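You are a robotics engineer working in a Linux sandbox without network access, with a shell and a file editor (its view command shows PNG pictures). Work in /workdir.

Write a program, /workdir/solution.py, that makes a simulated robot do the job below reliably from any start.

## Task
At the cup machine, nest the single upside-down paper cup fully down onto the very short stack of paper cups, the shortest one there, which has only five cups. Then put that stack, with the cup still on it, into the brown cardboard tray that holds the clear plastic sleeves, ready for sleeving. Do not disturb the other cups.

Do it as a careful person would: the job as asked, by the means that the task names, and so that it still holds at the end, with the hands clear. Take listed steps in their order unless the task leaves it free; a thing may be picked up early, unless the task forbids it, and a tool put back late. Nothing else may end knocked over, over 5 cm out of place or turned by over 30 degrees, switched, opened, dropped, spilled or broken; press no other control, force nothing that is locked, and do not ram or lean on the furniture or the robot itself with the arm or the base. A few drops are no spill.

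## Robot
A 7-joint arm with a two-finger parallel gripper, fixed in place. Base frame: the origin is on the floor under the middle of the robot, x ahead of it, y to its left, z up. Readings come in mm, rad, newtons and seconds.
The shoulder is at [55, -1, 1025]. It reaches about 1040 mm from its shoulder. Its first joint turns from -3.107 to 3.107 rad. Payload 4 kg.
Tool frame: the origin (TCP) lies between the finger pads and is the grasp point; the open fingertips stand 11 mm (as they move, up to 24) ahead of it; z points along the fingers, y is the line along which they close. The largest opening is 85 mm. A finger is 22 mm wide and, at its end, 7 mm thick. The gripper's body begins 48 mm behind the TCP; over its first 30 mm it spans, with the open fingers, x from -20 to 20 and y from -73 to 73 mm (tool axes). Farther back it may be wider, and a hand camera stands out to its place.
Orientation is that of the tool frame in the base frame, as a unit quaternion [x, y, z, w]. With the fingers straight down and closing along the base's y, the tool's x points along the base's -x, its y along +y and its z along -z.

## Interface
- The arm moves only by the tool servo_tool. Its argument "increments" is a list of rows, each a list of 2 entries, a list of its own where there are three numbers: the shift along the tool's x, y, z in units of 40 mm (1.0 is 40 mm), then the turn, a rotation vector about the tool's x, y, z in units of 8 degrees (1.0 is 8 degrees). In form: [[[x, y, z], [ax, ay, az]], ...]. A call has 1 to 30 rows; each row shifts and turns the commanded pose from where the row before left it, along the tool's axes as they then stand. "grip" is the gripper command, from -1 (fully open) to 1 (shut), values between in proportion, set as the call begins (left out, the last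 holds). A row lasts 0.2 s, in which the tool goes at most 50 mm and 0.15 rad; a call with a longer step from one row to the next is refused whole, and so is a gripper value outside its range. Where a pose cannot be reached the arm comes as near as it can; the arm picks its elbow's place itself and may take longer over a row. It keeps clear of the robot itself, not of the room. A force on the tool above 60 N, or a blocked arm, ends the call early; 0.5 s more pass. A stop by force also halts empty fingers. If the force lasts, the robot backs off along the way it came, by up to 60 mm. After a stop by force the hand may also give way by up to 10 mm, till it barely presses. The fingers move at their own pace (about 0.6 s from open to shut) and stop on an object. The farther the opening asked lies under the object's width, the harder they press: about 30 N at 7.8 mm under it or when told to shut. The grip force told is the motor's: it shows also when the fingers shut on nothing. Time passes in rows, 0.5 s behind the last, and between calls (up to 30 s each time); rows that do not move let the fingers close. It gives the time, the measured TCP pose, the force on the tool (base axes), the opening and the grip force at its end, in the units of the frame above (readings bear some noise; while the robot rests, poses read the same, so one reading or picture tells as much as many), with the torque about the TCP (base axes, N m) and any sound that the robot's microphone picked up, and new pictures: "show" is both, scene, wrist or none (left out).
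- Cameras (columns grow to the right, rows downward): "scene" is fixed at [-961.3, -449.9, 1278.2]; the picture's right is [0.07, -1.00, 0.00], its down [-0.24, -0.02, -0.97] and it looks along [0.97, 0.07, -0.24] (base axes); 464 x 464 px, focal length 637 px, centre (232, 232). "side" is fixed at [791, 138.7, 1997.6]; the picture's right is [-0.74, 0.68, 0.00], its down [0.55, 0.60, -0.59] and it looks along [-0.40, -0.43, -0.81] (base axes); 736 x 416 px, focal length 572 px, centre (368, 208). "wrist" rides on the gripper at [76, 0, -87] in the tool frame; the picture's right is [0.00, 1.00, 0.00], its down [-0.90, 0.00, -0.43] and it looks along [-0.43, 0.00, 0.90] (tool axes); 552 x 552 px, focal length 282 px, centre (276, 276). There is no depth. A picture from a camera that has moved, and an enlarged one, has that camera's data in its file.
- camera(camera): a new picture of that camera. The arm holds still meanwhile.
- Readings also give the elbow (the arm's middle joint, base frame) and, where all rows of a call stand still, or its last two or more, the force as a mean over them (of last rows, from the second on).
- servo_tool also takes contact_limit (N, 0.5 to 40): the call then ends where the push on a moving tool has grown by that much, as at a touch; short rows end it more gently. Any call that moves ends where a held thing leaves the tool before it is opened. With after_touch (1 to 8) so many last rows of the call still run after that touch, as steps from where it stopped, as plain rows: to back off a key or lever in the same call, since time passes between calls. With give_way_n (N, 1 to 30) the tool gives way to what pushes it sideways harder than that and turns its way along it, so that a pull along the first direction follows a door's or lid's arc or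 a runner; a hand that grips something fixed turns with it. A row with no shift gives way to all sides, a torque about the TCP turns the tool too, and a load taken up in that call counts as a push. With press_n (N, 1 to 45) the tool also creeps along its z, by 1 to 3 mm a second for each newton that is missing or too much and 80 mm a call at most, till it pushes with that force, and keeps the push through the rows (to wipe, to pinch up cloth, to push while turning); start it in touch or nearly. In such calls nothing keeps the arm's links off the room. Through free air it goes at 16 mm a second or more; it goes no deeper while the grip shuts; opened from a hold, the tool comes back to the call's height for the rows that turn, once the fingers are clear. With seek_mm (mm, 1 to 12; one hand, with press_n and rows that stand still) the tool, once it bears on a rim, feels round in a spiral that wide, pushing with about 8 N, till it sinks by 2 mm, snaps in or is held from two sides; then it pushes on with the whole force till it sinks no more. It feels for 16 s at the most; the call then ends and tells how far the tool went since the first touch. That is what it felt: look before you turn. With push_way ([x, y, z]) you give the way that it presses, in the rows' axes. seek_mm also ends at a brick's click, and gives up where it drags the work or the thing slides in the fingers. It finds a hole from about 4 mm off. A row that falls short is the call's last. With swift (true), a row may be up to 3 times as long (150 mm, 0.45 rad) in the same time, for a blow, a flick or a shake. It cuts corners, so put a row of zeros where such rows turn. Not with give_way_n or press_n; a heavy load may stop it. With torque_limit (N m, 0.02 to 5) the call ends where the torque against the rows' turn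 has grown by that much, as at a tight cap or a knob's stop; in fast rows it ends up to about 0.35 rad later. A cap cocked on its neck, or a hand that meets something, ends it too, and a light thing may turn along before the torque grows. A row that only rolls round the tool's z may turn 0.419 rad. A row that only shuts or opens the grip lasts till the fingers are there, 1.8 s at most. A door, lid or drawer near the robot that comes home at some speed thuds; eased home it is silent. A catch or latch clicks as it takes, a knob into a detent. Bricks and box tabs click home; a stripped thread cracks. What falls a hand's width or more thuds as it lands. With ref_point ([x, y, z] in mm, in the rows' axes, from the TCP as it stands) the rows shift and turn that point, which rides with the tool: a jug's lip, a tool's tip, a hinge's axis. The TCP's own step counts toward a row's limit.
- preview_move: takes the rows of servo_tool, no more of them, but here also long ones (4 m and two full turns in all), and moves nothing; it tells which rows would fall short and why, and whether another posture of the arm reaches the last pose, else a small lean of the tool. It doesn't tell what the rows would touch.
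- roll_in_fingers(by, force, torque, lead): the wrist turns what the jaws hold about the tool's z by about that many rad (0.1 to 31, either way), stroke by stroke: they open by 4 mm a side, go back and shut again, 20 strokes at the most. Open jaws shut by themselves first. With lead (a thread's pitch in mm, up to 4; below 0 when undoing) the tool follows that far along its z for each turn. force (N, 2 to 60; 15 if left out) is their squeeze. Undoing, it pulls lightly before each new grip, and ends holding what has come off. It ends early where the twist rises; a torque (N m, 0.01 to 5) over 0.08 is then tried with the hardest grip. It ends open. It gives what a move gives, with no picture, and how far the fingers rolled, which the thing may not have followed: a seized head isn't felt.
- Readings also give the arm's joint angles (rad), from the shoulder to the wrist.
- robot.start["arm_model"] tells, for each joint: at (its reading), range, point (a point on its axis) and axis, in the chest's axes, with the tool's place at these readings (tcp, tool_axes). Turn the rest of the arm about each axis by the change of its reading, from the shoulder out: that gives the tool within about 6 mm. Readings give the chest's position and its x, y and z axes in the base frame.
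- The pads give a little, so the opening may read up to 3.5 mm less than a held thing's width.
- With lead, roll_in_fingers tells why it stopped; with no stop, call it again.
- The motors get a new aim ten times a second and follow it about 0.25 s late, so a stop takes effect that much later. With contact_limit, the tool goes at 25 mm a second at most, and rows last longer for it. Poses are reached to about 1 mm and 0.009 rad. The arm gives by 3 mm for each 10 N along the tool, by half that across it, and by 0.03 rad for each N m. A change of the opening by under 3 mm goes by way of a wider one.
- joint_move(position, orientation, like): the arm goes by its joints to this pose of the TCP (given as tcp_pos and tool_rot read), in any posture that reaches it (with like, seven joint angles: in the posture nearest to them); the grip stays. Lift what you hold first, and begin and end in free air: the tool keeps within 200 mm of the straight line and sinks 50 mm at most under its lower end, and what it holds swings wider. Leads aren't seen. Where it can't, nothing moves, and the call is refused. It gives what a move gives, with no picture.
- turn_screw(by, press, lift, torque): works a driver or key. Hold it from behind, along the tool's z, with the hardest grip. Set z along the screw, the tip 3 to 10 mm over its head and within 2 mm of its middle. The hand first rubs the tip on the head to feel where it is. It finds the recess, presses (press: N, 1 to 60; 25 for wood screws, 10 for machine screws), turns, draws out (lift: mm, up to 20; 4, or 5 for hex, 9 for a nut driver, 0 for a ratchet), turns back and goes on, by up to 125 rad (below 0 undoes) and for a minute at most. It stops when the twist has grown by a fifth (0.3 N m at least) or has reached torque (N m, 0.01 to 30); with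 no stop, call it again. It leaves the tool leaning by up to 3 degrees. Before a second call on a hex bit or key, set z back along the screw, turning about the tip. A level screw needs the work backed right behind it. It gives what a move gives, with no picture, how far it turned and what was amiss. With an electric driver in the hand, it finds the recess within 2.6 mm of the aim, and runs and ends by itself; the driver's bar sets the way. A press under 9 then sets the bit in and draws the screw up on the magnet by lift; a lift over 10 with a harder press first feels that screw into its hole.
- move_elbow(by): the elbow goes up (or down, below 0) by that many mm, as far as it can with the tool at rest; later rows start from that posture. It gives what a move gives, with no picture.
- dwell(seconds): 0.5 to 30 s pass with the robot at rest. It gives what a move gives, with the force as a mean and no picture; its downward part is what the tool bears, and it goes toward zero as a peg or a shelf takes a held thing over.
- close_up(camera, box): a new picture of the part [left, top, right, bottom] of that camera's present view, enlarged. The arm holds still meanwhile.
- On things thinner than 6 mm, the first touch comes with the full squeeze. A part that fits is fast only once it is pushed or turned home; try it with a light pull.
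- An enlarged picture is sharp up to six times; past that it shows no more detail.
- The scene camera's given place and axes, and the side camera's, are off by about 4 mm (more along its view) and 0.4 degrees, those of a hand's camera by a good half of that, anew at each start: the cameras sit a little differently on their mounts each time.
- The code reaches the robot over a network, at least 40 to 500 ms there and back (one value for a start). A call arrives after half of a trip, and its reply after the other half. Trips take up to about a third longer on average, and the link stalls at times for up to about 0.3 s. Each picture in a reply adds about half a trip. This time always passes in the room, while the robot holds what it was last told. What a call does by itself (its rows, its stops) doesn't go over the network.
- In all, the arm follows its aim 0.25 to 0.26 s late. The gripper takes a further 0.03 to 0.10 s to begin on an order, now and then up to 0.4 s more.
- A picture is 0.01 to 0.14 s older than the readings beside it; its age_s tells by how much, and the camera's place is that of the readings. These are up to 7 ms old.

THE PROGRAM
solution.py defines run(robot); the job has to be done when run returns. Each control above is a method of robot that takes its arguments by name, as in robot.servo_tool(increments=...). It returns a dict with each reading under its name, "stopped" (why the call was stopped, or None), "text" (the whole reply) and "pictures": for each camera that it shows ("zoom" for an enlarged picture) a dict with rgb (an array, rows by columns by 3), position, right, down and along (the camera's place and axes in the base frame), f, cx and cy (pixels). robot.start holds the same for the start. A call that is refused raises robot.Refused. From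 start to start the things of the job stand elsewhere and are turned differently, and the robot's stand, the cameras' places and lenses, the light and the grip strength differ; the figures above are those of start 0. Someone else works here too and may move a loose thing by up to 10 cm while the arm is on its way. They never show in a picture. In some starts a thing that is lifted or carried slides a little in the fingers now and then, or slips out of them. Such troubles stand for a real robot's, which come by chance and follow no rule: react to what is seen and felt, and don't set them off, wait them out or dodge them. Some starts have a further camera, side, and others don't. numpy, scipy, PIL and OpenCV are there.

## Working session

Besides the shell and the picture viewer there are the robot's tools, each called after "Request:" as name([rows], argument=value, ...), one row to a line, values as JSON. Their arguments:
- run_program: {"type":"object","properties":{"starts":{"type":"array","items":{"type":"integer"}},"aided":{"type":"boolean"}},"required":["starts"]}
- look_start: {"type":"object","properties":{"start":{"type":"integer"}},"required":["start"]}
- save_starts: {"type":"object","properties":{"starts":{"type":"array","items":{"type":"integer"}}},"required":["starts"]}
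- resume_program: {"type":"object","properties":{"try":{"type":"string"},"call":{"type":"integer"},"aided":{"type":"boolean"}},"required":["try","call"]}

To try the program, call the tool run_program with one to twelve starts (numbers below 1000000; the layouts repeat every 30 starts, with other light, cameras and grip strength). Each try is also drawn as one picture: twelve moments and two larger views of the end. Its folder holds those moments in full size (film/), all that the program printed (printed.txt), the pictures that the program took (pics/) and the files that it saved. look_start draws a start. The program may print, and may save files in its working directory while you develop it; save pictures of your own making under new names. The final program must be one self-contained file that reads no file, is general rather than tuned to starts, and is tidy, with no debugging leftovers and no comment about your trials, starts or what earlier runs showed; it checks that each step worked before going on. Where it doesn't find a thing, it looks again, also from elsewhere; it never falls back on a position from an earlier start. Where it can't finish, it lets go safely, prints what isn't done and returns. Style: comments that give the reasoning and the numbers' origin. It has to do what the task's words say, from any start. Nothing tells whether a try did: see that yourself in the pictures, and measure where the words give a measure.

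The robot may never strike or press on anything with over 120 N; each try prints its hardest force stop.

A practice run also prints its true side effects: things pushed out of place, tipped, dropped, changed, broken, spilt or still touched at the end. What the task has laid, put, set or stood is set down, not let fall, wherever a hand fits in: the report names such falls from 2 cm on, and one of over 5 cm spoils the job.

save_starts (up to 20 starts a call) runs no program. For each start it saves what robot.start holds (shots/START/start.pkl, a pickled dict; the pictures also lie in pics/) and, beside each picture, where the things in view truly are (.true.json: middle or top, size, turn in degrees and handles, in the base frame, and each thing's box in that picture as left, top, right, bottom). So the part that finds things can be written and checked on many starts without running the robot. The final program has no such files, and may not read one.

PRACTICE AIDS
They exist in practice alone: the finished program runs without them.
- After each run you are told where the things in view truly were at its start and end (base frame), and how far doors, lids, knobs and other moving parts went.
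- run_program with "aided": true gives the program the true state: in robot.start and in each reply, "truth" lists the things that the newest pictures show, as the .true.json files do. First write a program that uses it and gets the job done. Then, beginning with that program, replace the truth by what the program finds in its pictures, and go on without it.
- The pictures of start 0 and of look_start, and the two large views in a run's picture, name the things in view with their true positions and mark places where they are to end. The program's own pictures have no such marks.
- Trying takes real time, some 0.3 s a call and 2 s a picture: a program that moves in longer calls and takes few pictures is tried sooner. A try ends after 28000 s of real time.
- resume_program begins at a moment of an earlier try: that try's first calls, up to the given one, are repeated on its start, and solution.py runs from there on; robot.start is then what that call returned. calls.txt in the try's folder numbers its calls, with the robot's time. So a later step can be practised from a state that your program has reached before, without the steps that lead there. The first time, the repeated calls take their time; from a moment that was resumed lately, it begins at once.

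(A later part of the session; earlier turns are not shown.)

```bash
cd /workdir && cat dev.py && cat mk.sh st.sh ed.py dv.py && cat runs/018_start69/log.txt | cut -c1-220 | head -120
```

```text
# ===== dev wrapper =====
import pickle as _pk, builtins as _b, time as _t, traceback as _tb
_LOG=open('log.txt','w'); _V=[]; _S={}
def _w(*a):
    _LOG.write(' '.join(map(str,a))+'\n'); _LOG.flush()
def print(*a):
    _w('PRINT',*a); _b.print(*a)
def _f(x):
    if isinstance(x,(Cups,Hold,Pose)): return type(x).__name__+'('+','.join(_f(v) for v in x)+')'
    if isinstance(x,np.ndarray): return '['+' '.join('%.1f'%v for v in x.ravel())+']' if x.size<8 else '..'
    if isinstance(x,(float,np.floating)): return '%.2f'%x
    if isinstance(x,(tuple,list)): return '('+','.join(_f(v) for v in x)+')' if len(x)<8 else '<%d>'%len(x)
    if isinstance(x,(str,int,bool)) or x is None: return str(x)[:70]
    return '_'
def _truth(arm):
    s=''
    if 'R' not in _S: return s
    for t in arm.reply.get('truth') or []:
        c=(np.array(t['centre'])-_S['o'])@_S['R']
        k=None
        if t['name']=='paper cup stack' and max(t['size'])<100: k='st'
        if t['name']=='top cup' and (43<c[1]<350 or c[1]<-300 or c[2]<820): k='cup'
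        if k: s+=f" | {k} {_f(c)} t{t['tilt']}"
    return s
def _wrapf(name):
    f=globals()[name]
    def g(*a,**k):
        t=_t.process_time(); r=f(*a,**k); _w('   ',name,_f(r),'%.1fs'%(_t.process_time()-t)); return r
    globals()[name]=g
for _n in ('find_guard','refine_guard','find_tray','find_tops','fit_outline','find_lying'):
    if _n in globals(): _wrapf(_n)
def _wrapm(cls,name,before):
    f=getattr(cls,name)
    def g(s,*a,**k):
        if before: _w('==',name,*[_f(x) for x in a])
        r0=getattr(s,'reply',None); r=f(s,*a,**k)
        if name=='swing' and not r: _w('   swing REFUSED')
        if cls is Arm and s.reply is not r0:
            q=s.reply
            _w('  ',name,_f(s.measured()[0]),'az%.0f t%.0f'%(s.pose.az%360,s.pose.tilt),'op',q['opening'],q['gripper_force'],'T',q['time'],('q '+' '.join('%.1f'%v for v in q['joint angles'])+' e'+_f(((np.array(q['elbow'])-s.origin)@s.rot).round())) if name in('move','swing','raise_elbow') else '',(q['stopped'] or '')[:70],('#%d'%len(_V)+_truth(s)) if name=='look' else '')
            if name=='look':
                _V.append(dict(pic=dict(q['pictures']['wrist']),tcp_pos=q['tcp_pos'],tool_rot=q['tool_rot'],rot=s.rot,origin=s.origin,eye_shift=s.eye_shift,truth=q.get('truth'),S=dict(_S),hold=tuple(_S['job'].hold or ())))
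                _V[-1]['S'].pop('job')
        return r
    setattr(cls,name,g)
for _n in ('move','grip','look','swing','raise_elbow'): _wrapm(Arm,_n,False)
for _n in ('find_machine','survey','pick','nest','draw_forward','deliver','free_hand','release','lower','stand_up','set_aside'):
    if hasattr(Job,_n): _wrapm(Job,_n,True)
_init=Job.__init__
def _i(s,robot): _init(s,robot); _S['job']=s
Job.__init__=_i
_run=run
def run(robot):
    tr=[t for t in robot.start.get('truth') or [] if t['name']=='cardboard tray']
    if tr:
        _S['R']=turn_z(tr[0]['yaw']+90); _S['o']=np.array(tr[0]['centre'])*[1,1,0]+_S['R']@[97,387,0]
    try:
        _run(robot)
    except BaseException:
        _w(_tb.format_exc()); raise
    finally:
        a=_S['job'].arm
        if tr: _w('frame error at stack',_f((a.origin+a.rot@[40,85,0]-_S['o'])@_S['R']-[40,85,0]),'yaw %.2f'%bearing((_S['R'].T@a.rot)[:,0]))
        _w('FRAME',_f(a.origin),'%.2f'%bearing(a.rot[:,0]),_f(a.eye_shift))
        _pk.dump(_V,open('views.pkl','wb'))
#!/bin/sh
cd /workdir && cat main.py dev.py $1 > solution.py && python -m py_compile solution.py
#!/bin/sh
# summary of a run's logs
for d in runs/$1_start*; do echo "## $d: $(grep -c '== survey' $d/log.txt) surveys; $(grep -E 'frame error' $d/log.txt)"; grep -E "PRINT|Error" $d/log.txt | cut -c1-110; done
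class Ed:
    def __init__(s,f='main.py'): s.f=f; s.s=open(f).read()
    def rep(s,a,b):
        assert s.s.count(a)==1,(s.s.count(a),a)
        s.s=s.s.replace(a,b)
    def between(s,a,b,new):
        assert s.s.count(a)==1,(s.s.count(a),a)
        i=s.s.index(a); j=s.s.index(b,i+1); s.s=s.s[:i]+new+s.s[j:]
    def save(s): open(s.f,'w').write(s.s)
import pickle,numpy as np,cv2,types,importlib
import main as m
from tools import sheet
from scipy.spatial.transform import Rotation
def raw(run): return pickle.load(open(f'runs/{run}/views.pkl','rb'))
def view(e,frame=None):
    f=frame or e
    a=m.Arm(types.SimpleNamespace(start=e)); a.rot,a.origin,a.eye_shift=f['rot'],f['origin'],f['eye_shift']
    return m.View(e['pic'],a)
def views(run): return [view(e) for e in raw(run)]
def bgr(v): return v.rgb[:,:,::-1].astype(np.uint8).copy()
def draw(v,foot,axis,h,im=None):
    im=bgr(v) if im is None else im
    for pts,out,along,seen,br in m.outline(np.array(foot,float)[None],np.array(axis,float)[None],np.reshape(h,(-1,1,1)),v.eye):
        if np.all(seen):
            for u,w in v.project(pts)[0]: cv2.circle(im,(int(round(u)),int(round(w))),1,(0,255,0),-1)
    return im
== find_machine
   grip [353.5 -128.7 1160.8] az0 t0 op 85.3 0.1 T 1.0   
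   swing REFUSED
   swing [422.1 -116.1 1200.4] az162 t-45 op 85.3 0.1 T 8.3 q 0.4 -0.4 0.4 1.9 0.5 0.9 -0.5 e[-101.0 -73.0 1407.0]  
   swing [440.0 0.1 1199.5] az180 t-45 op 85.3 0.1 T 9.9 q 0.7 -0.4 0.4 1.9 0.5 0.9 -0.5 e[-67.0 -121.0 1411.0]  
   look [439.9 -0.2 1199.7] az180 t-45 op 85.3 0.0 T 10.7   #0 | st [55.0 74.7 970.0] t0
    find_guard ([577.9 -295.0 -45.1],0.48,..) 0.6s
   swing [389.9 -188.1 1200.0] az150 t-45 op 85.3 0.0 T 13.6 q 0.2 -0.4 0.4 1.9 0.5 0.9 -0.5 e[-114.0 -38.0 1406.0]  
   look [390.1 -187.9 1199.8] az150 t-45 op 85.3 0.1 T 14.4   #1 | st [55.0 74.7 970.0] t0
    find_guard ([574.9 -293.7 -44.4],0.76,..) 0.4s
   swing [-162.8 330.5 1166.4] az180 t-30 op 85.3 0.1 T 17.1 q 0.3 0.1 0.1 1.5 0.4 1.2 -1.0 e[-507.0 83.0 1443.0]  
   move [-161.5 329.7 1167.5] az180 t-30 op 85.3 0.1 T 17.9 q 0.3 0.1 0.1 1.5 0.4 1.2 -1.0 e[-509.0 78.0 1446.0]  
   look [-161.6 329.7 1167.6] az180 t-30 op 85.3 0.0 T 18.6   #2 | st [55.0 74.7 970.0] t0 | cup [-111.1 154.6 775.0] t0
   move [-120.1 220.3 1165.9] az240 t-30 op 85.3 0.1 T 21.5 q -0.0 0.0 0.7 1.6 -0.5 1.2 1.1 e[-514.0 61.0 1445.0]  
   look [-120.0 220.0 1165.9] az240 t-30 op 85.3 0.0 T 22.3   #3 | st [55.0 74.7 970.0] t0 | cup [-111.1 154.6 775.0] t0
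   move [-121.4 169.2 1166.6] az120 t-30 op 85.3 0.0 T 26.5 q 0.0 0.2 0.2 1.3 0.5 1.6 -1.6 e[-460.0 121.0 1436.0]  
   look [-121.6 169.0 1166.7] az120 t-30 op 85.3 0.0 T 27.3   #4 | st [55.0 74.7 970.0] t0 | cup [-111.1 154.6 775.0] t0
    find_guard ([45.9 207.7 -0.0],0.69,..) 0.7s
    find_guard ([48.1 208.1 -0.6],0.78,..) 0.3s
    find_guard ([43.9 208.0 0.7],0.74,..) 0.6s
    refine_guard ([45.7 209.8 -0.0],[0.8 -2.5 1.5]) 2.5s
== survey [-0.0 0.0 0.0]
   grip [-122.3 166.1 1166.7] az120 t-30 op 85.3 0.1 T 30.8   
   move [-205.0 -61.0 1167.0] az180 t-30 op 85.3 0.0 T 33.2 q 0.1 -0.6 0.7 1.8 0.5 1.2 -0.2 e[-664.0 -125.0 1381.0]  
   raise_elbow [-204.5 -61.5 1168.3] az180 t-30 op 85.3 0.0 T 35.9 q -0.8 -0.3 0.3 1.8 -0.1 1.1 0.4 e[-654.0 55.0 1425.0]  
   swing [-202.1 -60.3 1166.8] az180 t-30 op 85.3 0.1 T 38.5 q -1.6 -0.3 -0.1 1.8 -0.4 1.2 0.7 e[-609.0 125.0 1429.0]  
   look [-202.2 -60.3 1167.0] az180 t-30 op 85.3 0.0 T 39.3   #5 | st [55.0 74.7 970.0] t0
   swing [-142.3 -220.7 1166.4] az180 t-30 op 85.3 0.0 T 41.2 q -1.6 0.1 0.1 1.5 -0.4 1.2 1.0 e[-502.0 16.0 1441.0]  
   look [-142.3 -220.2 1166.4] az180 t-30 op 85.3 0.1 T 42.0   #6 | st [55.0 74.7 970.0] t0
   swing [-212.1 -370.9 1166.3] az180 t-30 op 85.3 0.2 T 43.8 q -1.9 0.3 0.1 1.2 -0.5 1.4 1.2 e[-480.0 -81.0 1422.0]  
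   look [-212.9 -369.9 1166.3] az180 t-30 op 85.3 0.0 T 44.6   #7 | st [55.0 74.7 970.0] t0
   swing [-122.7 129.7 1166.5] az180 t-30 op 85.3 0.1 T 50.2 q -0.2 -0.1 0.2 1.7 0.2 1.1 -0.4 e[-572.0 17.0 1443.0]  
   look [-122.4 129.7 1166.8] az180 t-30 op 85.3 0.0 T 51.0   #8 | st [55.0 74.7 970.0] t0
   swing [-162.6 330.3 1166.5] az180 t-30 op 85.3 0.0 T 53.5 q 0.2 0.1 0.1 1.5 0.4 1.2 -1.0 e[-507.0 80.0 1447.0]  
   look [-162.4 329.8 1166.6] az180 t-30 op 85.3 0.1 T 54.3   #9 | st [55.0 74.7 970.0] t0 | cup [-111.1 154.6 775.0] t0
    find_tray ([-99.6 -395.5 0.5],0.66) 1.0s
    find_tops <21> 3.8s
== nest
== pick cup (Hold([13.0 0.0 35.7],20,50.00,45.50),Hold([-20.6 0.0 32.3],-40,50.00,45.50))
   grip [-162.4 329.8 1166.5] az180 t-30 op 59.9 0.1 T 60.7   
   move [-109.6 181.1 855.6] az260 t20 op 59.9 0.1 T 64.5 q -0.3 0.7 -0.1 1.6 0.3 1.1 0.7 e[-289.0 162.0 1357.0]  
   look [-109.6 181.3 855.6] az260 t20 op 59.9 0.0 T 65.3   #10 | st [55.0 74.7 970.0] t0 | cup [-111.1 154.6 775.0] t0
    fit_outline ([-111.2 157.5 751.0],0.81) 0.1s
   move [-108.9 172.1 830.8] az260 t20 op 59.9 0.1 T 66.4 q -0.3 0.7 -0.1 1.7 0.4 1.0 0.7 e[-278.0 163.0 1344.0]  
   move [-112.6 157.2 787.8] az260 t20 op 59.9 0.0 T 68.8 q -0.4 0.8 -0.0 1.7 0.4 0.9 0.7 e[-262.0 168.0 1330.0]  
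   move [-111.0 157.4 788.2] az260 t20 op 59.9 0.0 T 69.6 q -0.4 0.8 -0.0 1.7 0.4 0.9 0.7 e[-259.0 167.0 1330.0]  
   grip [-111.0 157.4 788.2] az260 t20 op 45.3 11.7 T 71.2   
   grip [-111.0 157.4 788.2] az260 t20 op 45.3 19.4 T 72.2   
   move [-111.1 158.7 846.8] az260 t20 op 45.3 19.5 T 73.4 q -0.4 0.7 -0.1 1.7 0.4 1.0 0.7 e[-289.0 152.0 1358.0]  
   move [-118.8 159.7 1022.0] az260 t20 op 45.3 19.4 T 76.2 q -0.4 0.4 -0.1 1.4 0.3 1.5 0.9 e[-364.0 117.0 1407.0]  
   move [-120.0 84.3 1022.9] az80 t20 op 45.3 19.5 T 82.0 q -0.5 0.3 0.6 1.7 -0.5 1.3 -1.3 e[-413.0 74.0 1428.0]  
   move [-0.9 86.4 1058.9] az80 t20 op 45.3 19.8 T 83.3 q -0.6 0.5 0.6 1.2 -0.6 1.5 -1.4 e[-313.0 83.0 1384.0]  
   look [-0.8 86.5 1058.8] az80 t20 op 45.3 19.2 T 84.2   #11 | st [55.0 74.7 970.0] t0 | cup [-0.1 86.1 1046.0] t1
    fit_outline ([12.6 -0.4 34.3 17.4],0.76) 0.2s
    fit_outline ([55.4 74.6 935.7],0.69) 0.0s
   move [55.1 75.4 1057.9] az80 t17 op 45.3 19.9 T 85.7 q -0.7 0.7 0.6 0.9 -0.6 1.6 -1.4 e[-259.0 76.0 1349.0]  
   look [54.9 75.6 1057.9] az80 t17 op 45.3 19.4 T 86.5   #12 | st [55.0 74.7 970.0] t0 | cup [55.7 75.4 1045.0] t2
    fit_outline ([12.6 -0.5 34.2 18.8],0.79) 0.2s
   move [55.1 75.5 1058.1] az80 t19 op 45.3 18.7 T 87.6 q -0.7 0.7 0.5 1.0 -0.7 1.6 -1.4 e[-261.0 75.0 1349.0]  
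== lower [55.4 74.6 960.7] _ 6
   move [56.1 75.4 997.8] az80 t19 op 45.3 19.3 T 91.1 q -0.7 0.7 0.5 1.1 -0.7 1.5 -1.3 e[-256.0 79.0 1344.0] stopped in row 15: the force on the tool changed by as much as was ask 
   look [56.1 75.4 997.8] az80 t19 op 45.3 19.4 T 91.9   #13 | st [56.4 74.7 971.0] t0 | cup [57.1 75.4 985.0] t1
    fit_outline ([11.7 0.2 34.6 20.9],0.60) 0.2s
== draw_forward
   move [27.4 86.8 999.8] az80 t19 op 45.3 19.5 T 94.4 q -0.6 0.6 0.5 1.2 -0.6 1.4 -1.3 e[-279.0 88.0 1361.0]  
== release
   grip [27.5 86.7 999.6] az80 t19 op 60.4 0.0 T 95.6   
   move [22.7 65.0 1067.1] az80 t19 op 60.4 0.2 T 97.0 q -0.7 0.6 0.6 1.1 -0.6 1.6 -1.4 e[-287.0 77.0 1370.0]  
== deliver
== pick stack (Hold([-14.8 0.0 24.7],-45,75.00,50),Hold([11.3 0.0 31.0],20,75.00,50))
   grip [23.1 65.0 1066.5] az80 t19 op 60.4 0.2 T 98.0   
   move [24.0 64.7 1082.4] az80 t19 op 60.4 0.0 T 99.0 q -0.7 0.6 0.6 1.0 -0.6 1.7 -1.4 e[-291.0 72.0 1371.0]  
   move [-30.9 84.8 1082.2] az180 t-45 op 60.4 0.1 T 103.0 q -0.2 -0.0 0.5 2.1 0.2 0.3 -0.3 e[-526.0 46.0 1444.0]  
   move [-30.9 82.5 1010.5] az180 t-45 op 60.4 0.0 T 104.0 q -0.3 0.1 0.4 2.2 0.1 0.0 -0.2 e[-479.0 70.0 1440.0]  
   look [-30.9 82.9 1010.5] az180 t-45 op 60.4 0.0 T 104.8   #14 | st [28.2 86.1 970.0] t0 | cup [28.2 86.1 985.0] t0
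    fit_outline ([27.3 87.1 937.5],0.71) 0.0s
   move [-10.9 87.2 994.5] az180 t-45 op 60.4 0.0 T 105.9 q -0.4 0.2 0.3 2.2 0.1 -0.0 -0.2 e[-449.0 76.0 1440.0]  
   move [20.0 87.3 962.7] az180 t-45 op 60.4 0.1 T 108.2 q -0.5 0.3 0.2 2.1 0.1 -0.1 -0.2 e[-400.0 86.0 1425.0]  
   grip [19.7 87.2 962.8] az180 t-45 op 50.6 15.4 T 109.4   
   grip [19.7 87.2 962.7] az180 t-45 op 50.6 19.3 T 110.4   
   move [19.2 87.0 975.4] az180 t-45 op 50.6 19.0 T 111.4 q -0.5 0.3 0.2 2.1 0.1 -0.0 -0.2 e[-409.0 84.0 1429.0]  
   move [-14.6 86.5 1010.1] az180 t-45 op 50.6 19.7 T 112.5 q -0.3 0.2 0.4 2.2 0.1 0.0 -0.2 e[-463.0 79.0 1440.0]  
   move [-16.5 86.3 1044.7] az180 t-45 op 50.6 19.5 T 113.6 q -0.2 0.1 0.5 2.1 0.2 0.2 -0.2 e[-493.0 69.0 1445.0]  
   move [-97.3 -394.3 1044.3] az190 t-45 op 50.6 19.3 T 118.5 q -2.0 0.6 -0.2 1.3 -0.7 1.1 1.6 e[-460.0 -174.0 1373.0]  
   move [-98.3 -396.2 939.0] az190 t-45 op 50.6 19.7 T 119.9 q -2.1 0.7 -0.3 1.5 -0.8 0.9 1.8 e[-460.0 -219.0 1339.0]  
   look [-98.7 -396.8 938.0] az190 t-45 op 50.6 19.2 T 121.5   #15 | st [-85.7 -396.9 946.0] t0 | cup [-85.7 -396.9 961.0] t0
    fit_outline ([-12.5 -0.7 23.8 -45.4],0.74) 0.3s
    find_tray ([-99.6 -391.0 -2.5],0.33) 0.0s
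   move [-99.5 -397.7 855.7] az190 t-45 op 50.6 19.1 T 123.5 q -2.1 0.9 -0.3 1.5 -0.8 0.7 2.0 e[-458.0 -263.0 1294.0]  
   move [-97.8 -398.1 856.2] az190 t-46 op 50.6 19.3 T 124.3 q -2.1 0.9 -0.3 1.5 -0.8 0.8 2.0 e[-461.0 -264.0 1291.0]  
== lower [-89.6 -395.4 761.0] _ 3
   move [-95.8 -397.7 788.7] az190 t-45 op 50.6 19.1 T 127.9 q -2.1 1.0 -0.3 1.5 -0.9 0.6 2.1 e[-458.0 -296.0 1248.0] stopped in row 15: the force on the tool changed by as much as was ask 
   look [-95.8 -397.7 788.8] az190 t-45 op 50.6 19.1 T 128.7   #16 | st [-82.9 -398.3 797.0] t1 | cup [-82.9 -398.3 811.0] t1
    fit_outline ([-12.9 -0.7 24.4 -45.2],0.62) 0.4s
== release
   grip [-96.1 -396.9 788.6] az190 t-45 op 60.4 0.0 T 130.3   
   move [-145.5 -405.6 838.2] az190 t-45 op 60.4 0.0 T 131.7 q -2.2 0.9 -0.3 1.6 -0.8 0.8 2.1 e[-493.0 -273.0 1289.0]  
== survey [-30.0 25.0 0.0]
   grip [-145.4 -405.7 838.2] az190 t-45 op 85.2 0.0 T 132.9   
   move [-188.3 -406.7 1117.5] az190 t-45 op 85.2 0.0 T 135.4 q -2.2 0.5 -0.2 1.2 -0.7 1.3 1.6 e[-510.0 -152.0 1391.0]  
   move [-235.9 -36.3 1117.6] az180 t-30 op 85.2 0.0 T 138.3 q -2.1 -0.4 -0.4 2.0 -0.6 1.2 1.1 e[-571.0 221.0 1408.0]  
   move [-234.1 -35.4 1167.2] az180 t-30 op 85.2 0.1 T 139.3 q -2.1 -0.4 -0.4 1.9 -0.6 1.4 1.0 e[-570.0 219.0 1408.0]  
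   swing REFUSED
   move [-231.8 -35.9 1167.1] az180 t-30 op 85.2 0.1 T 140.2 q -2.1 -0.4 -0.4 1.9 -0.6 1.4 1.0 e[-570.0 216.0 1410.0]  
   look [-231.9 -35.7 1167.1] az180 t-30 op 85.2 0.2 T 141.0   #17 | st [-83.6 -397.6 797.0] t1
   swing [-172.1 -195.0 1166.5] az180 t-30 op 85.2 0.0 T 143.3 q -1.6 0.0 0.0 1.6 -0.4 1.2 1.0 e[-528.0 45.0 1445.0]  
   look [-172.1 -195.0 1166.4] az180 t-30 op 85.2 0.2 T 144.1   #18 | st [-83.6 -397.6 797.0] t1
   swing [-242.7 -345.5 1166.4] az180 t-30 op 85.2 0.1 T 146.0 q -2.0 0.3 0.1 1.3 -0.5 1.4 1.3 e[-495.0 -44.0 1431.0]  
   look [-242.5 -345.0 1166.5] az180 t-30 op 85.2 0.0 T 146.8   #19 | st [-83.6 -397.6 797.0] t1 | cup [-84.3 -396.9 812.0] t1
   swing [-152.2 154.9 1166.9] az180 t-30 op 85.2 0.1 T 152.9 q -0.1 -0.2 0.2 1.8 0.3 1.1 -0.5 e[-585.0 6.0 1439.0]  
   look [-152.1 154.8 1166.8] az180 t-30 op 85.2 0.0 T 153.7   #20 | st [-83.6 -397.6 797.0] t1
   swing [-192.1 355.1 1166.2] az180 t-30 op 85.2 0.1 T 156.1 q 0.4 0.1 0.2 1.5 0.4 1.3 -1.1 e[-506.0 88.0 1446.0]  
   look [-192.0 354.9 1166.5] az180 t-30 op 85.2 0.0 T 156.9   #21 | st [-83.6 -397.6 797.0] t1
    find_tray ([-99.9 -395.1 0.5],0.68) 0.6s
    find_tops <18> 3.3s
PRINT Done: the cup is nested on the short stack, and the stack stands in the tray.
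frame error at stack [0.2 -0.7 0.0] yaw 0.54
FRAME [400.2 -408.4 0.0] -44.46 [0.8 -2.5 1.5]
```

Request:
run_program(starts=[100,101,102,103,104,105,106,107])

```text
start 100: the program ran to its end; ended at 175 s after 80 calls; force stops 0; side effects: none; picture: runs/019_start100/film.png
truly, at the start (base frame, mm): paper cup stack middle [660.0, 81.0, 970.0], turned -162.0 degrees; cardboard tray middle [524.0, -392.0, 784.0], turned -90.0 degrees; top cup middle [563.0, 390.0, 947.0], turned 130.0 degrees; paper cup stack middle [563.0, 390.0, 895.0], turned 130.0 degrees; top cup middle [510.0, 503.0, 956.0], turned -61.0 degrees; top cup middle [476.0, -18.0, 872.0], turned 106.0 degrees; top cup middle [385.0, 495.0, 876.0], turned -115.0 degrees; paper cup stack middle [510.0, 503.0, 903.0], turned -61.0 degrees; top cup middle [280.0, 485.0, 876.0], turned 111.0 degrees; top cup middle [510.0, 150.0, 775.0], turned -90.0 degrees; deck stop button middle [717.0, 79.0, 955.0], slid to -0.0 (shut 0.0, open 3.0); deck start button middle [717.0, 53.0, 955.0], slid to -0.0 (shut 0.0, open 3.0); top cup middle [478.0, -72.0, 876.0], turned -60.0 degrees; paper cup stack middle [563.0, 390.0, 809.0], turned 130.0 degrees; paper cup stack middle [477.0, -16.0, 821.0], turned 106.0 degrees; counted cup stack middle [385.0, 495.0, 823.0], turned -115.0 degrees
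truly, at the end (base frame, mm): paper cup stack middle [536.0, -403.0, 797.0], turned -151.0 degrees; cardboard tray middle [524.0, -392.0, 784.0], turned -90.0 degrees; top cup middle [563.0, 390.0, 947.0], turned 130.0 degrees; top cup middle [510.0, 503.0, 956.0], turned -61.0 degrees; paper cup stack middle [563.0, 390.0, 895.0], turned 130.0 degrees; paper cup stack middle [510.0, 503.0, 903.0], turned -61.0 degrees; top cup middle [385.0, 495.0, 876.0], turned -115.0 degrees; top cup middle [280.0, 485.0, 876.0], turned 111.0 degrees; counted cup stack middle [385.0, 495.0, 823.0], turned -115.0 degrees; paper cup stack middle [563.0, 390.0, 809.0], turned 130.0 degrees; paper cup stack middle [510.0, 504.0, 813.0], turned -61.0 degrees; counted cup stack middle [280.0, 485.0, 823.0], turned 111.0 degrees; top cup middle [180.0, 480.0, 876.0], turned -90.0 degrees; counted cup stack middle [275.0, 580.0, 823.0], turned 178.0 degrees; counted cup stack middle [180.0, 480.0, 823.0], turned -90.0 degrees; lid middle [565.0, 715.0, 960.0], turned -90.0 degrees
truly, parts that move: deck stop button slides from 0 (shut) to 3 (open) mm: -0 at the start, -0 to -0 on the way, -0 at the end; deck start button slides from 0 (shut) to 3 (open) mm: -0 at the start, -0 to -0 on the way, -0 at the end; mould carousel turns from 0 (shut) to 360 (open) degrees: 0 at the start, 0 to 0 on the way, 0 at the end
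Done: the cup is nested on the short stack, and the stack stands in the tray.

start 101: the program ran to its end; ended at 192 s after 80 calls; force stops 0; side effects: none; picture: runs/019_start101/film.png
truly, at the start (base frame, mm): paper cup stack middle [623.0, 80.0, 970.0], turned 127.0 degrees; cardboard tray middle [474.0, -392.0, 784.0], turned -90.0 degrees; main switch middle [404.0, -600.0, 1310.0], turned to 90.0 degrees (shut 0.0, open 90.0); top cup middle [441.0, -174.0, 859.0], turned 179.0 degrees; top cup middle [462.0, -221.0, 859.0], turned -141.0 degrees; top cup middle [521.0, -146.0, 918.0], turned -35.0 degrees; top cup middle [592.0, -259.0, 968.0], turned 164.0 degrees; cup shell stack middle [647.0, -358.0, 1180.0], turned -90.0 degrees; top cup middle [428.0, -72.0, 876.0], turned -60.0 degrees; top cup middle [478.0, -103.0, 880.0], turned -90.0 degrees; heater switch middle [404.0, -600.0, 1395.0], turned to 0.0 degrees (shut 0.0, open 60.0); paper cup stack middle [440.0, -174.0, 815.0], turned 179.0 degrees; paper cup stack middle [462.0, -222.0, 815.0], turned -141.0 degrees; paper cup stack middle [592.0, -259.0, 916.0], turned 164.0 degrees; paper cup stack middle [522.0, -147.0, 865.0], turned -35.0 degrees; top cup middle [641.0, -241.0, 989.0], turned 133.0 degrees
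truly, at the end (base frame, mm): paper cup stack middle [485.0, -405.0, 797.0], turned 138.0 degrees; cardboard tray middle [474.0, -392.0, 784.0], turned -90.0 degrees; top cup middle [513.0, 390.0, 947.0], turned 130.0 degrees; top cup middle [460.0, 503.0, 956.0], turned -61.0 degrees; paper cup stack middle [513.0, 390.0, 895.0], turned 130.0 degrees; paper cup stack middle [460.0, 503.0, 903.0], turned -61.0 degrees; top cup middle [335.0, 495.0, 876.0], turned -115.0 degrees; top cup middle [230.0, 485.0, 876.0], turned 111.0 degrees; counted cup stack middle [335.0, 495.0, 823.0], turned -115.0 degrees; paper cup stack middle [513.0, 390.0, 809.0], turned 130.0 degrees; paper cup stack middle [460.0, 504.0, 813.0], turned -61.0 degrees; counted cup stack middle [230.0, 485.0, 823.0], turned 111.0 degrees; top cup middle [225.0, 580.0, 876.0], turned 178.0 degrees; top cup middle [130.0, 480.0, 876.0], turned -90.0 degrees; counted cup stack middle [130.0, 480.0, 823.0], turned -90.0 degrees; top cup middle [125.0, 570.0, 876.0], turned -23.0 degrees
truly, parts that move: main switch turns from 0 (shut) to 90 (open) degrees: 90 at the start, 90 to 90 on the way, 90 at the end; heater switch turns from 0 (shut) to 60 (open) degrees: 0 at the start, 0 to 0 on the way, 0 at the end; deck start button slides from 0 (shut) to 3 (open) mm: -0 at the start, -0 to -0 on the way, -0 at the end; deck stop button slides from 0 (shut) to 3 (open) mm: -0 at the start, -0 to -0 on the way, -0 at the end; green start button slides from 0 (shut) to 4 (open) mm: -0 at the start, -0 to -0 on the way, -0 at the end; red stop button slides from 0 (shut) to 4 (open) mm: -0 at the start, -0 to -0 on the way, -0 at the end; mould carousel turns from 0 (shut) to 360 (open) degrees: 0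 at the start, 0 to 0 on the way, 0 at the end; speed dial turns from 0 (shut) to 180 (open) degrees: 90 at the start, 90 to 90 on the way, 90 at the end
Done: the cup is nested on the short stack, and the stack stands in the tray.

start 102: the program ran to its end; ended at 167 s after 81 calls; force stops 0; side effects: none; picture: runs/019_start102/film.png
truly, at the start (base frame, mm): paper cup stack middle [529.0, -424.0, 970.0], turned 96.0 degrees; cardboard tray middle [93.0, -648.0, 784.0], turned -135.0 degrees; top cup middle [674.0, -122.0, 947.0], turned 85.0 degrees; top cup middle [324.0, -349.0, 872.0], turned 61.0 degrees; paper cup stack middle [674.0, -122.0, 895.0], turned 85.0 degrees; top cup middle [288.0, -389.0, 876.0], turned -105.0 degrees; top cup middle [467.0, -254.0, 775.0], turned -135.0 degrees; deck stop button middle [563.0, -451.0, 955.0], slid to -0.0 (shut 0.0, open 3.0); paper cup stack middle [326.0, -349.0, 821.0], turned 61.0 degrees; deck start button middle [544.0, -469.0, 955.0], slid to -0.0 (shut 0.0, open 3.0); top cup middle [716.0, -5.0, 956.0], turned -106.0 degrees; top cup middle [301.0, -446.0, 880.0], turned -135.0 degrees; paper cup stack middle [289.0, -388.0, 823.0], turned -105.0 degrees; top cup middle [343.0, -476.0, 880.0], turned 135.0 degrees; paper cup stack middle [674.0, -122.0, 809.0], turned 85.0 degrees; top cup middle [363.0, -524.0, 939.0], turned 15.0 degrees
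truly, at the end (base frame, mm): paper cup stack middle [95.0, -664.0, 797.0], turned 106.0 degrees; cardboard tray middle [93.0, -648.0, 784.0], turned -135.0 degrees; top cup middle [674.0, -122.0, 947.0], turned 85.0 degrees; top cup middle [716.0, -5.0, 956.0], turned -106.0 degrees; paper cup stack middle [674.0, -122.0, 895.0], turned 85.0 degrees; paper cup stack middle [717.0, -4.0, 903.0], turned -106.0 degrees; top cup middle [622.0, 78.0, 876.0], turned -160.0 degrees; top cup middle [541.0, 145.0, 876.0], turned 66.0 degrees; counted cup stack middle [622.0, 78.0, 823.0], turned -160.0 degrees; paper cup stack middle [674.0, -122.0, 809.0], turned 85.0 degrees; paper cup stack middle [717.0, -4.0, 813.0], turned -106.0 degrees; counted cup stack middle [541.0, 145.0, 823.0], turned 66.0 degrees; top cup middle [467.0, 212.0, 876.0], turned -135.0 degrees; counted cup stack middle [605.0, 216.0, 823.0], turned 133.0 degrees; counted cup stack middle [467.0, 212.0, 823.0], turned -135.0 degrees; deck stop button middle [563.0, -451.0, 955.0], slid to -0.0 (shut 0.0, open 3.0)
truly, parts that move: deck stop button slides from 0 (shut) to 3 (open) mm: -0 at the start, -0 to -0 on the way, -0 at the end; deck start button slides from 0 (shut) to 3 (open) mm: -0 at the start, -0 to -0 on the way, -0 at the end; mould carousel turns from 0 (shut) to 360 (open) degrees: 0 at the start, 0 to 0 on the way, 0 at the end
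Done: the cup is nested on the short stack, and the stack stands in the tray.

start 103: the program ran to its end; ended at 185 s after 88 calls; force stops 0; side effects: none; picture: runs/019_start103/film.png
truly, at the start (base frame, mm): paper cup stack middle [524.0, -419.0, 970.0], turned 19.0 degrees; cardboard tray middle [93.0, -648.0, 784.0], turned -135.0 degrees; top cup middle [324.0, -349.0, 872.0], turned 61.0 degrees; top cup middle [288.0, -389.0, 876.0], turned -105.0 degrees; top cup middle [301.0, -446.0, 880.0], turned -135.0 degrees; top cup middle [301.0, -507.0, 918.0], turned -80.0 degrees; paper cup stack middle [326.0, -349.0, 821.0], turned 61.0 degrees; top cup middle [363.0, -524.0, 939.0], turned 15.0 degrees; paper cup stack middle [289.0, -388.0, 823.0], turned -105.0 degrees; top cup middle [343.0, -476.0, 880.0], turned 135.0 degrees; top cup middle [410.0, -546.0, 977.0], turned -168.0 degrees; top cup middle [224.0, -470.0, 859.0], turned 134.0 degrees; paper cup stack middle [302.0, -445.0, 825.0], turned -135.0 degrees; paper cup stack middle [301.0, -508.0, 865.0], turned -80.0 degrees; paper cup stack middle [363.0, -525.0, 886.0], turned 15.0 degrees; paper cup stack middle [410.0, -546.0, 924.0], turned -168.0 degrees
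truly, at the end (base frame, mm): paper cup stack middle [102.0, -668.0, 797.0], turned 36.0 degrees; cardboard tray middle [93.0, -648.0, 784.0], turned -135.0 degrees; top cup middle [674.0, -123.0, 947.0], turned 85.0 degrees; top cup middle [716.0, -5.0, 956.0], turned -106.0 degrees; paper cup stack middle [674.0, -123.0, 895.0], turned 85.0 degrees; paper cup stack middle [717.0, -5.0, 903.0], turned -106.0 degrees; top cup middle [622.0, 78.0, 876.0], turned -160.0 degrees; top cup middle [541.0, 145.0, 876.0], turned 66.0 degrees; counted cup stack middle [622.0, 78.0, 823.0], turned -160.0 degrees; paper cup stack middle [674.0, -122.0, 809.0], turned 85.0 degrees; paper cup stack middle [717.0, -4.0, 813.0], turned -106.0 degrees; counted cup stack middle [541.0, 145.0, 823.0], turned 66.0 degrees; top cup middle [605.0, 216.0, 876.0], turned 133.0 degrees; top cup middle [467.0, 212.0, 876.0], turned -135.0 degrees; counted cup stack middle [605.0, 216.0, 823.0], turned 133.0 degrees; counted cup stack middle [467.0, 212.0, 823.0], turned -135.0 degrees
truly, parts that move: deck stop button slides from 0 (shut) to 3 (open) mm: -0 at the start, -0 to -0 on the way, -0 at the end; deck start button slides from 0 (shut) to 3 (open) mm: -0 at the start, -0 to -0 on the way, -0 at the end; main switch turns from 0 (shut) to 90 (open) degrees: 90 at the start, 90 to 90 on the way, 90 at the end; heater switch turns from 0 (shut) to 60 (open) degrees: 0 at the start, 0 to 0 on the way, 0 at the end; green start button slides from 0 (shut) to 4 (open) mm: -0 at the start, -0 to -0 on the way, -0 at the end; speed dial turns from 0 (shut) to 180 (open) degrees: 90 at the start, 90 to 90 on the way, 90 at the end; mould carousel turns from 0 (shut) to 360 (open) degrees: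 0 at the start, 0 to 0 on the way, 0 at the end
Done: the cup is nested on the short stack, and the stack stands in the tray.

start 104: the program ran to its end; ended at 154 s after 81 calls; force stops 0; side effects: none; picture: runs/019_start104/film.png
truly, at the start (base frame, mm): paper cup stack middle [466.0, -446.0, 970.0], turned -130.0 degrees; cardboard tray middle [58.0, -683.0, 784.0], turned -135.0 degrees; top cup middle [252.0, -424.0, 876.0], turned -105.0 degrees; top cup middle [289.0, -385.0, 872.0], turned 61.0 degrees; top cup middle [265.0, -543.0, 918.0], turned -80.0 degrees; top cup middle [265.0, -481.0, 880.0], turned -135.0 degrees; top cup middle [327.0, -559.0, 939.0], turned 15.0 degrees; top cup middle [189.0, -505.0, 859.0], turned 134.0 degrees; top cup middle [375.0, -581.0, 977.0], turned -168.0 degrees; top cup middle [308.0, -511.0, 880.0], turned 135.0 degrees; paper cup stack middle [254.0, -424.0, 823.0], turned -105.0 degrees; paper cup stack middle [291.0, -384.0, 821.0], turned 61.0 degrees; paper cup stack middle [265.0, -544.0, 865.0], turned -80.0 degrees; top cup middle [171.0, -554.0, 859.0], turned 174.0 degrees; paper cup stack middle [267.0, -481.0, 825.0], turned -135.0 degrees; top cup middle [236.0, -672.0, 968.0], turned 119.0 degrees
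truly, at the end (base frame, mm): paper cup stack middle [62.0, -700.0, 797.0], turned -118.0 degrees; cardboard tray middle [58.0, -683.0, 784.0], turned -135.0 degrees; top cup middle [639.0, -158.0, 947.0], turned 85.0 degrees; top cup middle [681.0, -40.0, 956.0], turned -106.0 degrees; paper cup stack middle [639.0, -158.0, 895.0], turned 85.0 degrees; paper cup stack middle [681.0, -40.0, 903.0], turned -106.0 degrees; top cup middle [587.0, 43.0, 876.0], turned -160.0 degrees; top cup middle [506.0, 110.0, 876.0], turned 66.0 degrees; counted cup stack middle [587.0, 43.0, 823.0], turned -160.0 degrees; paper cup stack middle [639.0, -158.0, 809.0], turned 85.0 degrees; paper cup stack middle [682.0, -39.0, 813.0], turned -106.0 degrees; counted cup stack middle [506.0, 110.0, 823.0], turned 66.0 degrees; top cup middle [569.0, 180.0, 876.0], turned 133.0 degrees; top cup middle [431.0, 177.0, 876.0], turned -135.0 degrees; counted cup stack middle [569.0, 180.0, 823.0], turned 133.0 degrees; counted cup stack middle [431.0, 177.0, 823.0], turned -135.0 degrees
truly, parts that move: deck start button slides from 0 (shut) to 3 (open) mm: -0 at the start, -0 to -0 on the way, -0 at the end; deck stop button slides from 0 (shut) to 3 (open) mm: -0 at the start, -0 to -0 on the way, -0 at the end; mould carousel turns from 0 (shut) to 360 (open) degrees: 0 at the start, 0 to 0 on the way, 0 at the end
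Done: the cup is nested on the short stack, and the stack stands in the tray.

start 105: the program ran to its end; ended at 159 s after 80 calls; force stops 0; side effects: none; picture: runs/019_start105/film.png
truly, at the start (base frame, mm): paper cup stack middle [553.0, -359.0, 970.0], turned 27.0 degrees; cardboard tray middle [128.0, -612.0, 784.0], turned -135.0 degrees; top cup middle [359.0, -314.0, 872.0], turned 61.0 degrees; top cup middle [323.0, -353.0, 876.0], turned -105.0 degrees; top cup middle [336.0, -410.0, 880.0], turned -135.0 degrees; top cup middle [336.0, -472.0, 918.0], turned -80.0 degrees; top cup middle [398.0, -488.0, 939.0], turned 15.0 degrees; top cup middle [445.0, -510.0, 977.0], turned -168.0 degrees; top cup middle [379.0, -440.0, 880.0], turned 135.0 degrees; paper cup stack middle [361.0, -314.0, 821.0], turned 61.0 degrees; paper cup stack middle [325.0, -353.0, 823.0], turned -105.0 degrees; top cup middle [259.0, -434.0, 859.0], turned 134.0 degrees; paper cup stack middle [336.0, -473.0, 865.0], turned -80.0 degrees; top cup middle [450.0, -562.0, 993.0], turned 92.0 degrees; paper cup stack middle [446.0, -510.0, 924.0], turned -168.0 degrees; paper cup stack middle [398.0, -489.0, 886.0], turned 15.0 degrees
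truly, at the end (base frame, mm): paper cup stack middle [129.0, -629.0, 797.0], turned 36.0 degrees; cardboard tray middle [128.0, -612.0, 784.0], turned -135.0 degrees; top cup middle [709.0, -87.0, 947.0], turned 85.0 degrees; top cup middle [752.0, 31.0, 956.0], turned -106.0 degrees; paper cup stack middle [710.0, -87.0, 895.0], turned 85.0 degrees; paper cup stack middle [752.0, 31.0, 903.0], turned -106.0 degrees; top cup middle [658.0, 113.0, 876.0], turned -160.0 degrees; top cup middle [576.0, 180.0, 876.0], turned 66.0 degrees; counted cup stack middle [658.0, 113.0, 823.0], turned -160.0 degrees; paper cup stack middle [710.0, -87.0, 809.0], turned 85.0 degrees; paper cup stack middle [753.0, 32.0, 813.0], turned -106.0 degrees; counted cup stack middle [576.0, 180.0, 823.0], turned 66.0 degrees; top cup middle [640.0, 251.0, 876.0], turned 133.0 degrees; top cup middle [502.0, 248.0, 876.0], turned -135.0 degrees; counted cup stack middle [640.0, 251.0, 823.0], turned 133.0 degrees; counted cup stack middle [502.0, 248.0, 823.0], turned -135.0 degrees
truly, parts that move: deck start button slides from 0 (shut) to 3 (open) mm: -0 at the start, -0 to -0 on the way, -0 at the end; deck stop button slides from 0 (shut) to 3 (open) mm: -0 at the start, -0 to -0 on the way, -0 at the end; main switch turns from 0 (shut) to 90 (open) degrees: 90 at the start, 90 to 90 on the way, 90 at the end; heater switch turns from 0 (shut) to 60 (open) degrees: 0 at the start, 0 to 0 on the way, 0 at the end; green start button slides from 0 (shut) to 4 (open) mm: -0 at the start, -0 to -0 on the way, -0 at the end; red stop button slides from 0 (shut) to 4 (open) mm: -0 at the start, -0 to -0 on the way, -0 at the end; mould carousel turns from 0 (shut) to 360 (open) degrees: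 0 at the start, 0 to 0 on the way, 0 at the end
Done: the cup is nested on the short stack, and the stack stands in the tray.

start 106: the program ran to its end; ended at 154 s after 80 calls; force stops 0; side effects: none; picture: runs/019_start106/film.png
truly, at the start (base frame, mm): paper cup stack middle [669.0, 18.0, 970.0], turned 72.0 degrees; cardboard tray middle [524.0, -442.0, 784.0], turned -90.0 degrees; top cup middle [571.0, -196.0, 918.0], turned -35.0 degrees; top cup middle [478.0, -122.0, 876.0], turned -60.0 degrees; top cup middle [491.0, -224.0, 859.0], turned 179.0 degrees; top cup middle [528.0, -153.0, 880.0], turned -90.0 degrees; top cup middle [512.0, -271.0, 859.0], turned -141.0 degrees; top cup middle [476.0, -68.0, 872.0], turned 106.0 degrees; top cup middle [627.0, -164.0, 939.0], turned 60.0 degrees; top cup middle [642.0, -309.0, 968.0], turned 164.0 degrees; paper cup stack middle [572.0, -197.0, 865.0], turned -35.0 degrees; top cup middle [579.0, -144.0, 880.0], turned 180.0 degrees; paper cup stack middle [490.0, -224.0, 815.0], turned 179.0 degrees; top cup middle [676.0, -146.0, 977.0], turned -123.0 degrees; paper cup stack middle [479.0, -120.0, 823.0], turned -60.0 degrees; paper cup stack middle [529.0, -152.0, 825.0], turned -90.0 degrees
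truly, at the end (base frame, mm): paper cup stack middle [539.0, -452.0, 797.0], turned 82.0 degrees; cardboard tray middle [524.0, -442.0, 784.0], turned -90.0 degrees; top cup middle [563.0, 340.0, 947.0], turned 130.0 degrees; top cup middle [510.0, 453.0, 956.0], turned -61.0 degrees; paper cup stack middle [563.0, 340.0, 895.0], turned 130.0 degrees; paper cup stack middle [510.0, 453.0, 903.0], turned -61.0 degrees; top cup middle [385.0, 445.0, 876.0], turned -115.0 degrees; top cup middle [280.0, 435.0, 876.0], turned 111.0 degrees; counted cup stack middle [385.0, 445.0, 823.0], turned -115.0 degrees; paper cup stack middle [563.0, 340.0, 809.0], turned 130.0 degrees; paper cup stack middle [510.0, 454.0, 813.0], turned -61.0 degrees; counted cup stack middle [280.0, 435.0, 823.0], turned 111.0 degrees; top cup middle [275.0, 530.0, 876.0], turned 178.0 degrees; top cup middle [180.0, 430.0, 876.0], turned -90.0 degrees; counted cup stack middle [275.0, 530.0, 823.0], turned 178.0 degrees; counted cup stack middle [180.0, 430.0, 823.0], turned -90.0 degrees
truly, parts that move: deck start button slides from 0 (shut) to 3 (open) mm: -0 at the start, -0 to -0 on the way, -0 at the end; deck stop button slides from 0 (shut) to 3 (open) mm: -0 at the start, -0 to -0 on the way, -0 at the end; main switch turns from 0 (shut) to 90 (open) degrees: 90 at the start, 90 to 90 on the way, 90 at the end; heater switch turns from 0 (shut) to 60 (open) degrees: 0 at the start, 0 to 0 on the way, 0 at the end; green start button slides from 0 (shut) to 4 (open) mm: -0 at the start, -0 to -0 on the way, -0 at the end; red stop button slides from 0 (shut) to 4 (open) mm: -0 at the start, -0 to -0 on the way, -0 at the end; mould carousel turns from 0 (shut) to 360 (open) degrees: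 0 at the start, 0 to 0 on the way, 0 at the end; speed dial turns from 0 (shut) to 180 (open) degrees: 90 at the start, 90 to 90 on the way, 90 at the end
Done: the cup is nested on the short stack, and the stack stands in the tray.

start 107: the program ran to its end; ended at 156 s after 77 calls; force stops 0; side effects: none; picture: runs/019_start107/film.png
truly, at the start (base frame, mm): paper cup stack middle [657.0, 67.0, 970.0], turned -162.0 degrees; cardboard tray middle [524.0, -392.0, 784.0], turned -90.0 degrees; top cup middle [563.0, 390.0, 947.0], turned 130.0 degrees; paper cup stack middle [563.0, 390.0, 895.0], turned 130.0 degrees; top cup middle [510.0, 503.0, 956.0], turned -61.0 degrees; top cup middle [385.0, 495.0, 876.0], turned -115.0 degrees; top cup middle [280.0, 485.0, 876.0], turned 111.0 degrees; paper cup stack middle [510.0, 503.0, 903.0], turned -61.0 degrees; top cup middle [476.0, -18.0, 872.0], turned 106.0 degrees; top cup middle [510.0, 150.0, 775.0], turned -90.0 degrees; paper cup stack middle [563.0, 390.0, 809.0], turned 130.0 degrees; counted cup stack middle [385.0, 495.0, 823.0], turned -115.0 degrees; counted cup stack middle [280.0, 485.0, 823.0], turned 111.0 degrees; top cup middle [180.0, 480.0, 876.0], turned -90.0 degrees; paper cup stack middle [477.0, -16.0, 821.0], turned 106.0 degrees; deck stop button middle [717.0, 79.0, 955.0], slid to -0.0 (shut 0.0, open 3.0)
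truly, at the end (base frame, mm): paper cup stack middle [533.0, -404.0, 797.0], turned -148.0 degrees; cardboard tray middle [524.0, -392.0, 784.0], turned -90.0 degrees; top cup middle [563.0, 390.0, 947.0], turned 130.0 degrees; top cup middle [510.0, 503.0, 956.0], turned -61.0 degrees; paper cup stack middle [563.0, 390.0, 895.0], turned 130.0 degrees; paper cup stack middle [510.0, 503.0, 903.0], turned -61.0 degrees; top cup middle [385.0, 495.0, 876.0], turned -115.0 degrees; top cup middle [280.0, 485.0, 876.0], turned 111.0 degrees; counted cup stack middle [385.0, 495.0, 823.0], turned -115.0 degrees; paper cup stack middle [563.0, 390.0, 809.0], turned 130.0 degrees; paper cup stack middle [510.0, 504.0, 813.0], turned -61.0 degrees; counted cup stack middle [280.0, 485.0, 823.0], turned 111.0 degrees; top cup middle [275.0, 580.0, 876.0], turned 178.0 degrees; top cup middle [180.0, 480.0, 876.0], turned -90.0 degrees; counted cup stack middle [275.0, 580.0, 823.0], turned 178.0 degrees; counted cup stack middle [180.0, 480.0, 823.0], turned -90.0 degrees
truly, parts that move: deck stop button slides from 0 (shut) to 3 (open) mm: -0 at the start, -0 to -0 on the way, -0 at the end; deck start button slides from 0 (shut) to 3 (open) mm: -0 at the start, -0 to -0 on the way, -0 at the end; main switch turns from 0 (shut) to 90 (open) degrees: 90 at the start, 90 to 90 on the way, 90 at the end; heater switch turns from 0 (shut) to 60 (open) degrees: 0 at the start, 0 to 0 on the way, 0 at the end; green start button slides from 0 (shut) to 4 (open) mm: -0 at the start, -0 to -0 on the way, -0 at the end; speed dial turns from 0 (shut) to 180 (open) degrees: 90 at the start, 90 to 90 on the way, 90 at the end; mould carousel turns from 0 (shut) to 360 (open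) degrees: 0 at the start, 0 to 0 on the way, 0 at the end
Done: the cup is nested on the short stack, and the stack stands in the tray.
```

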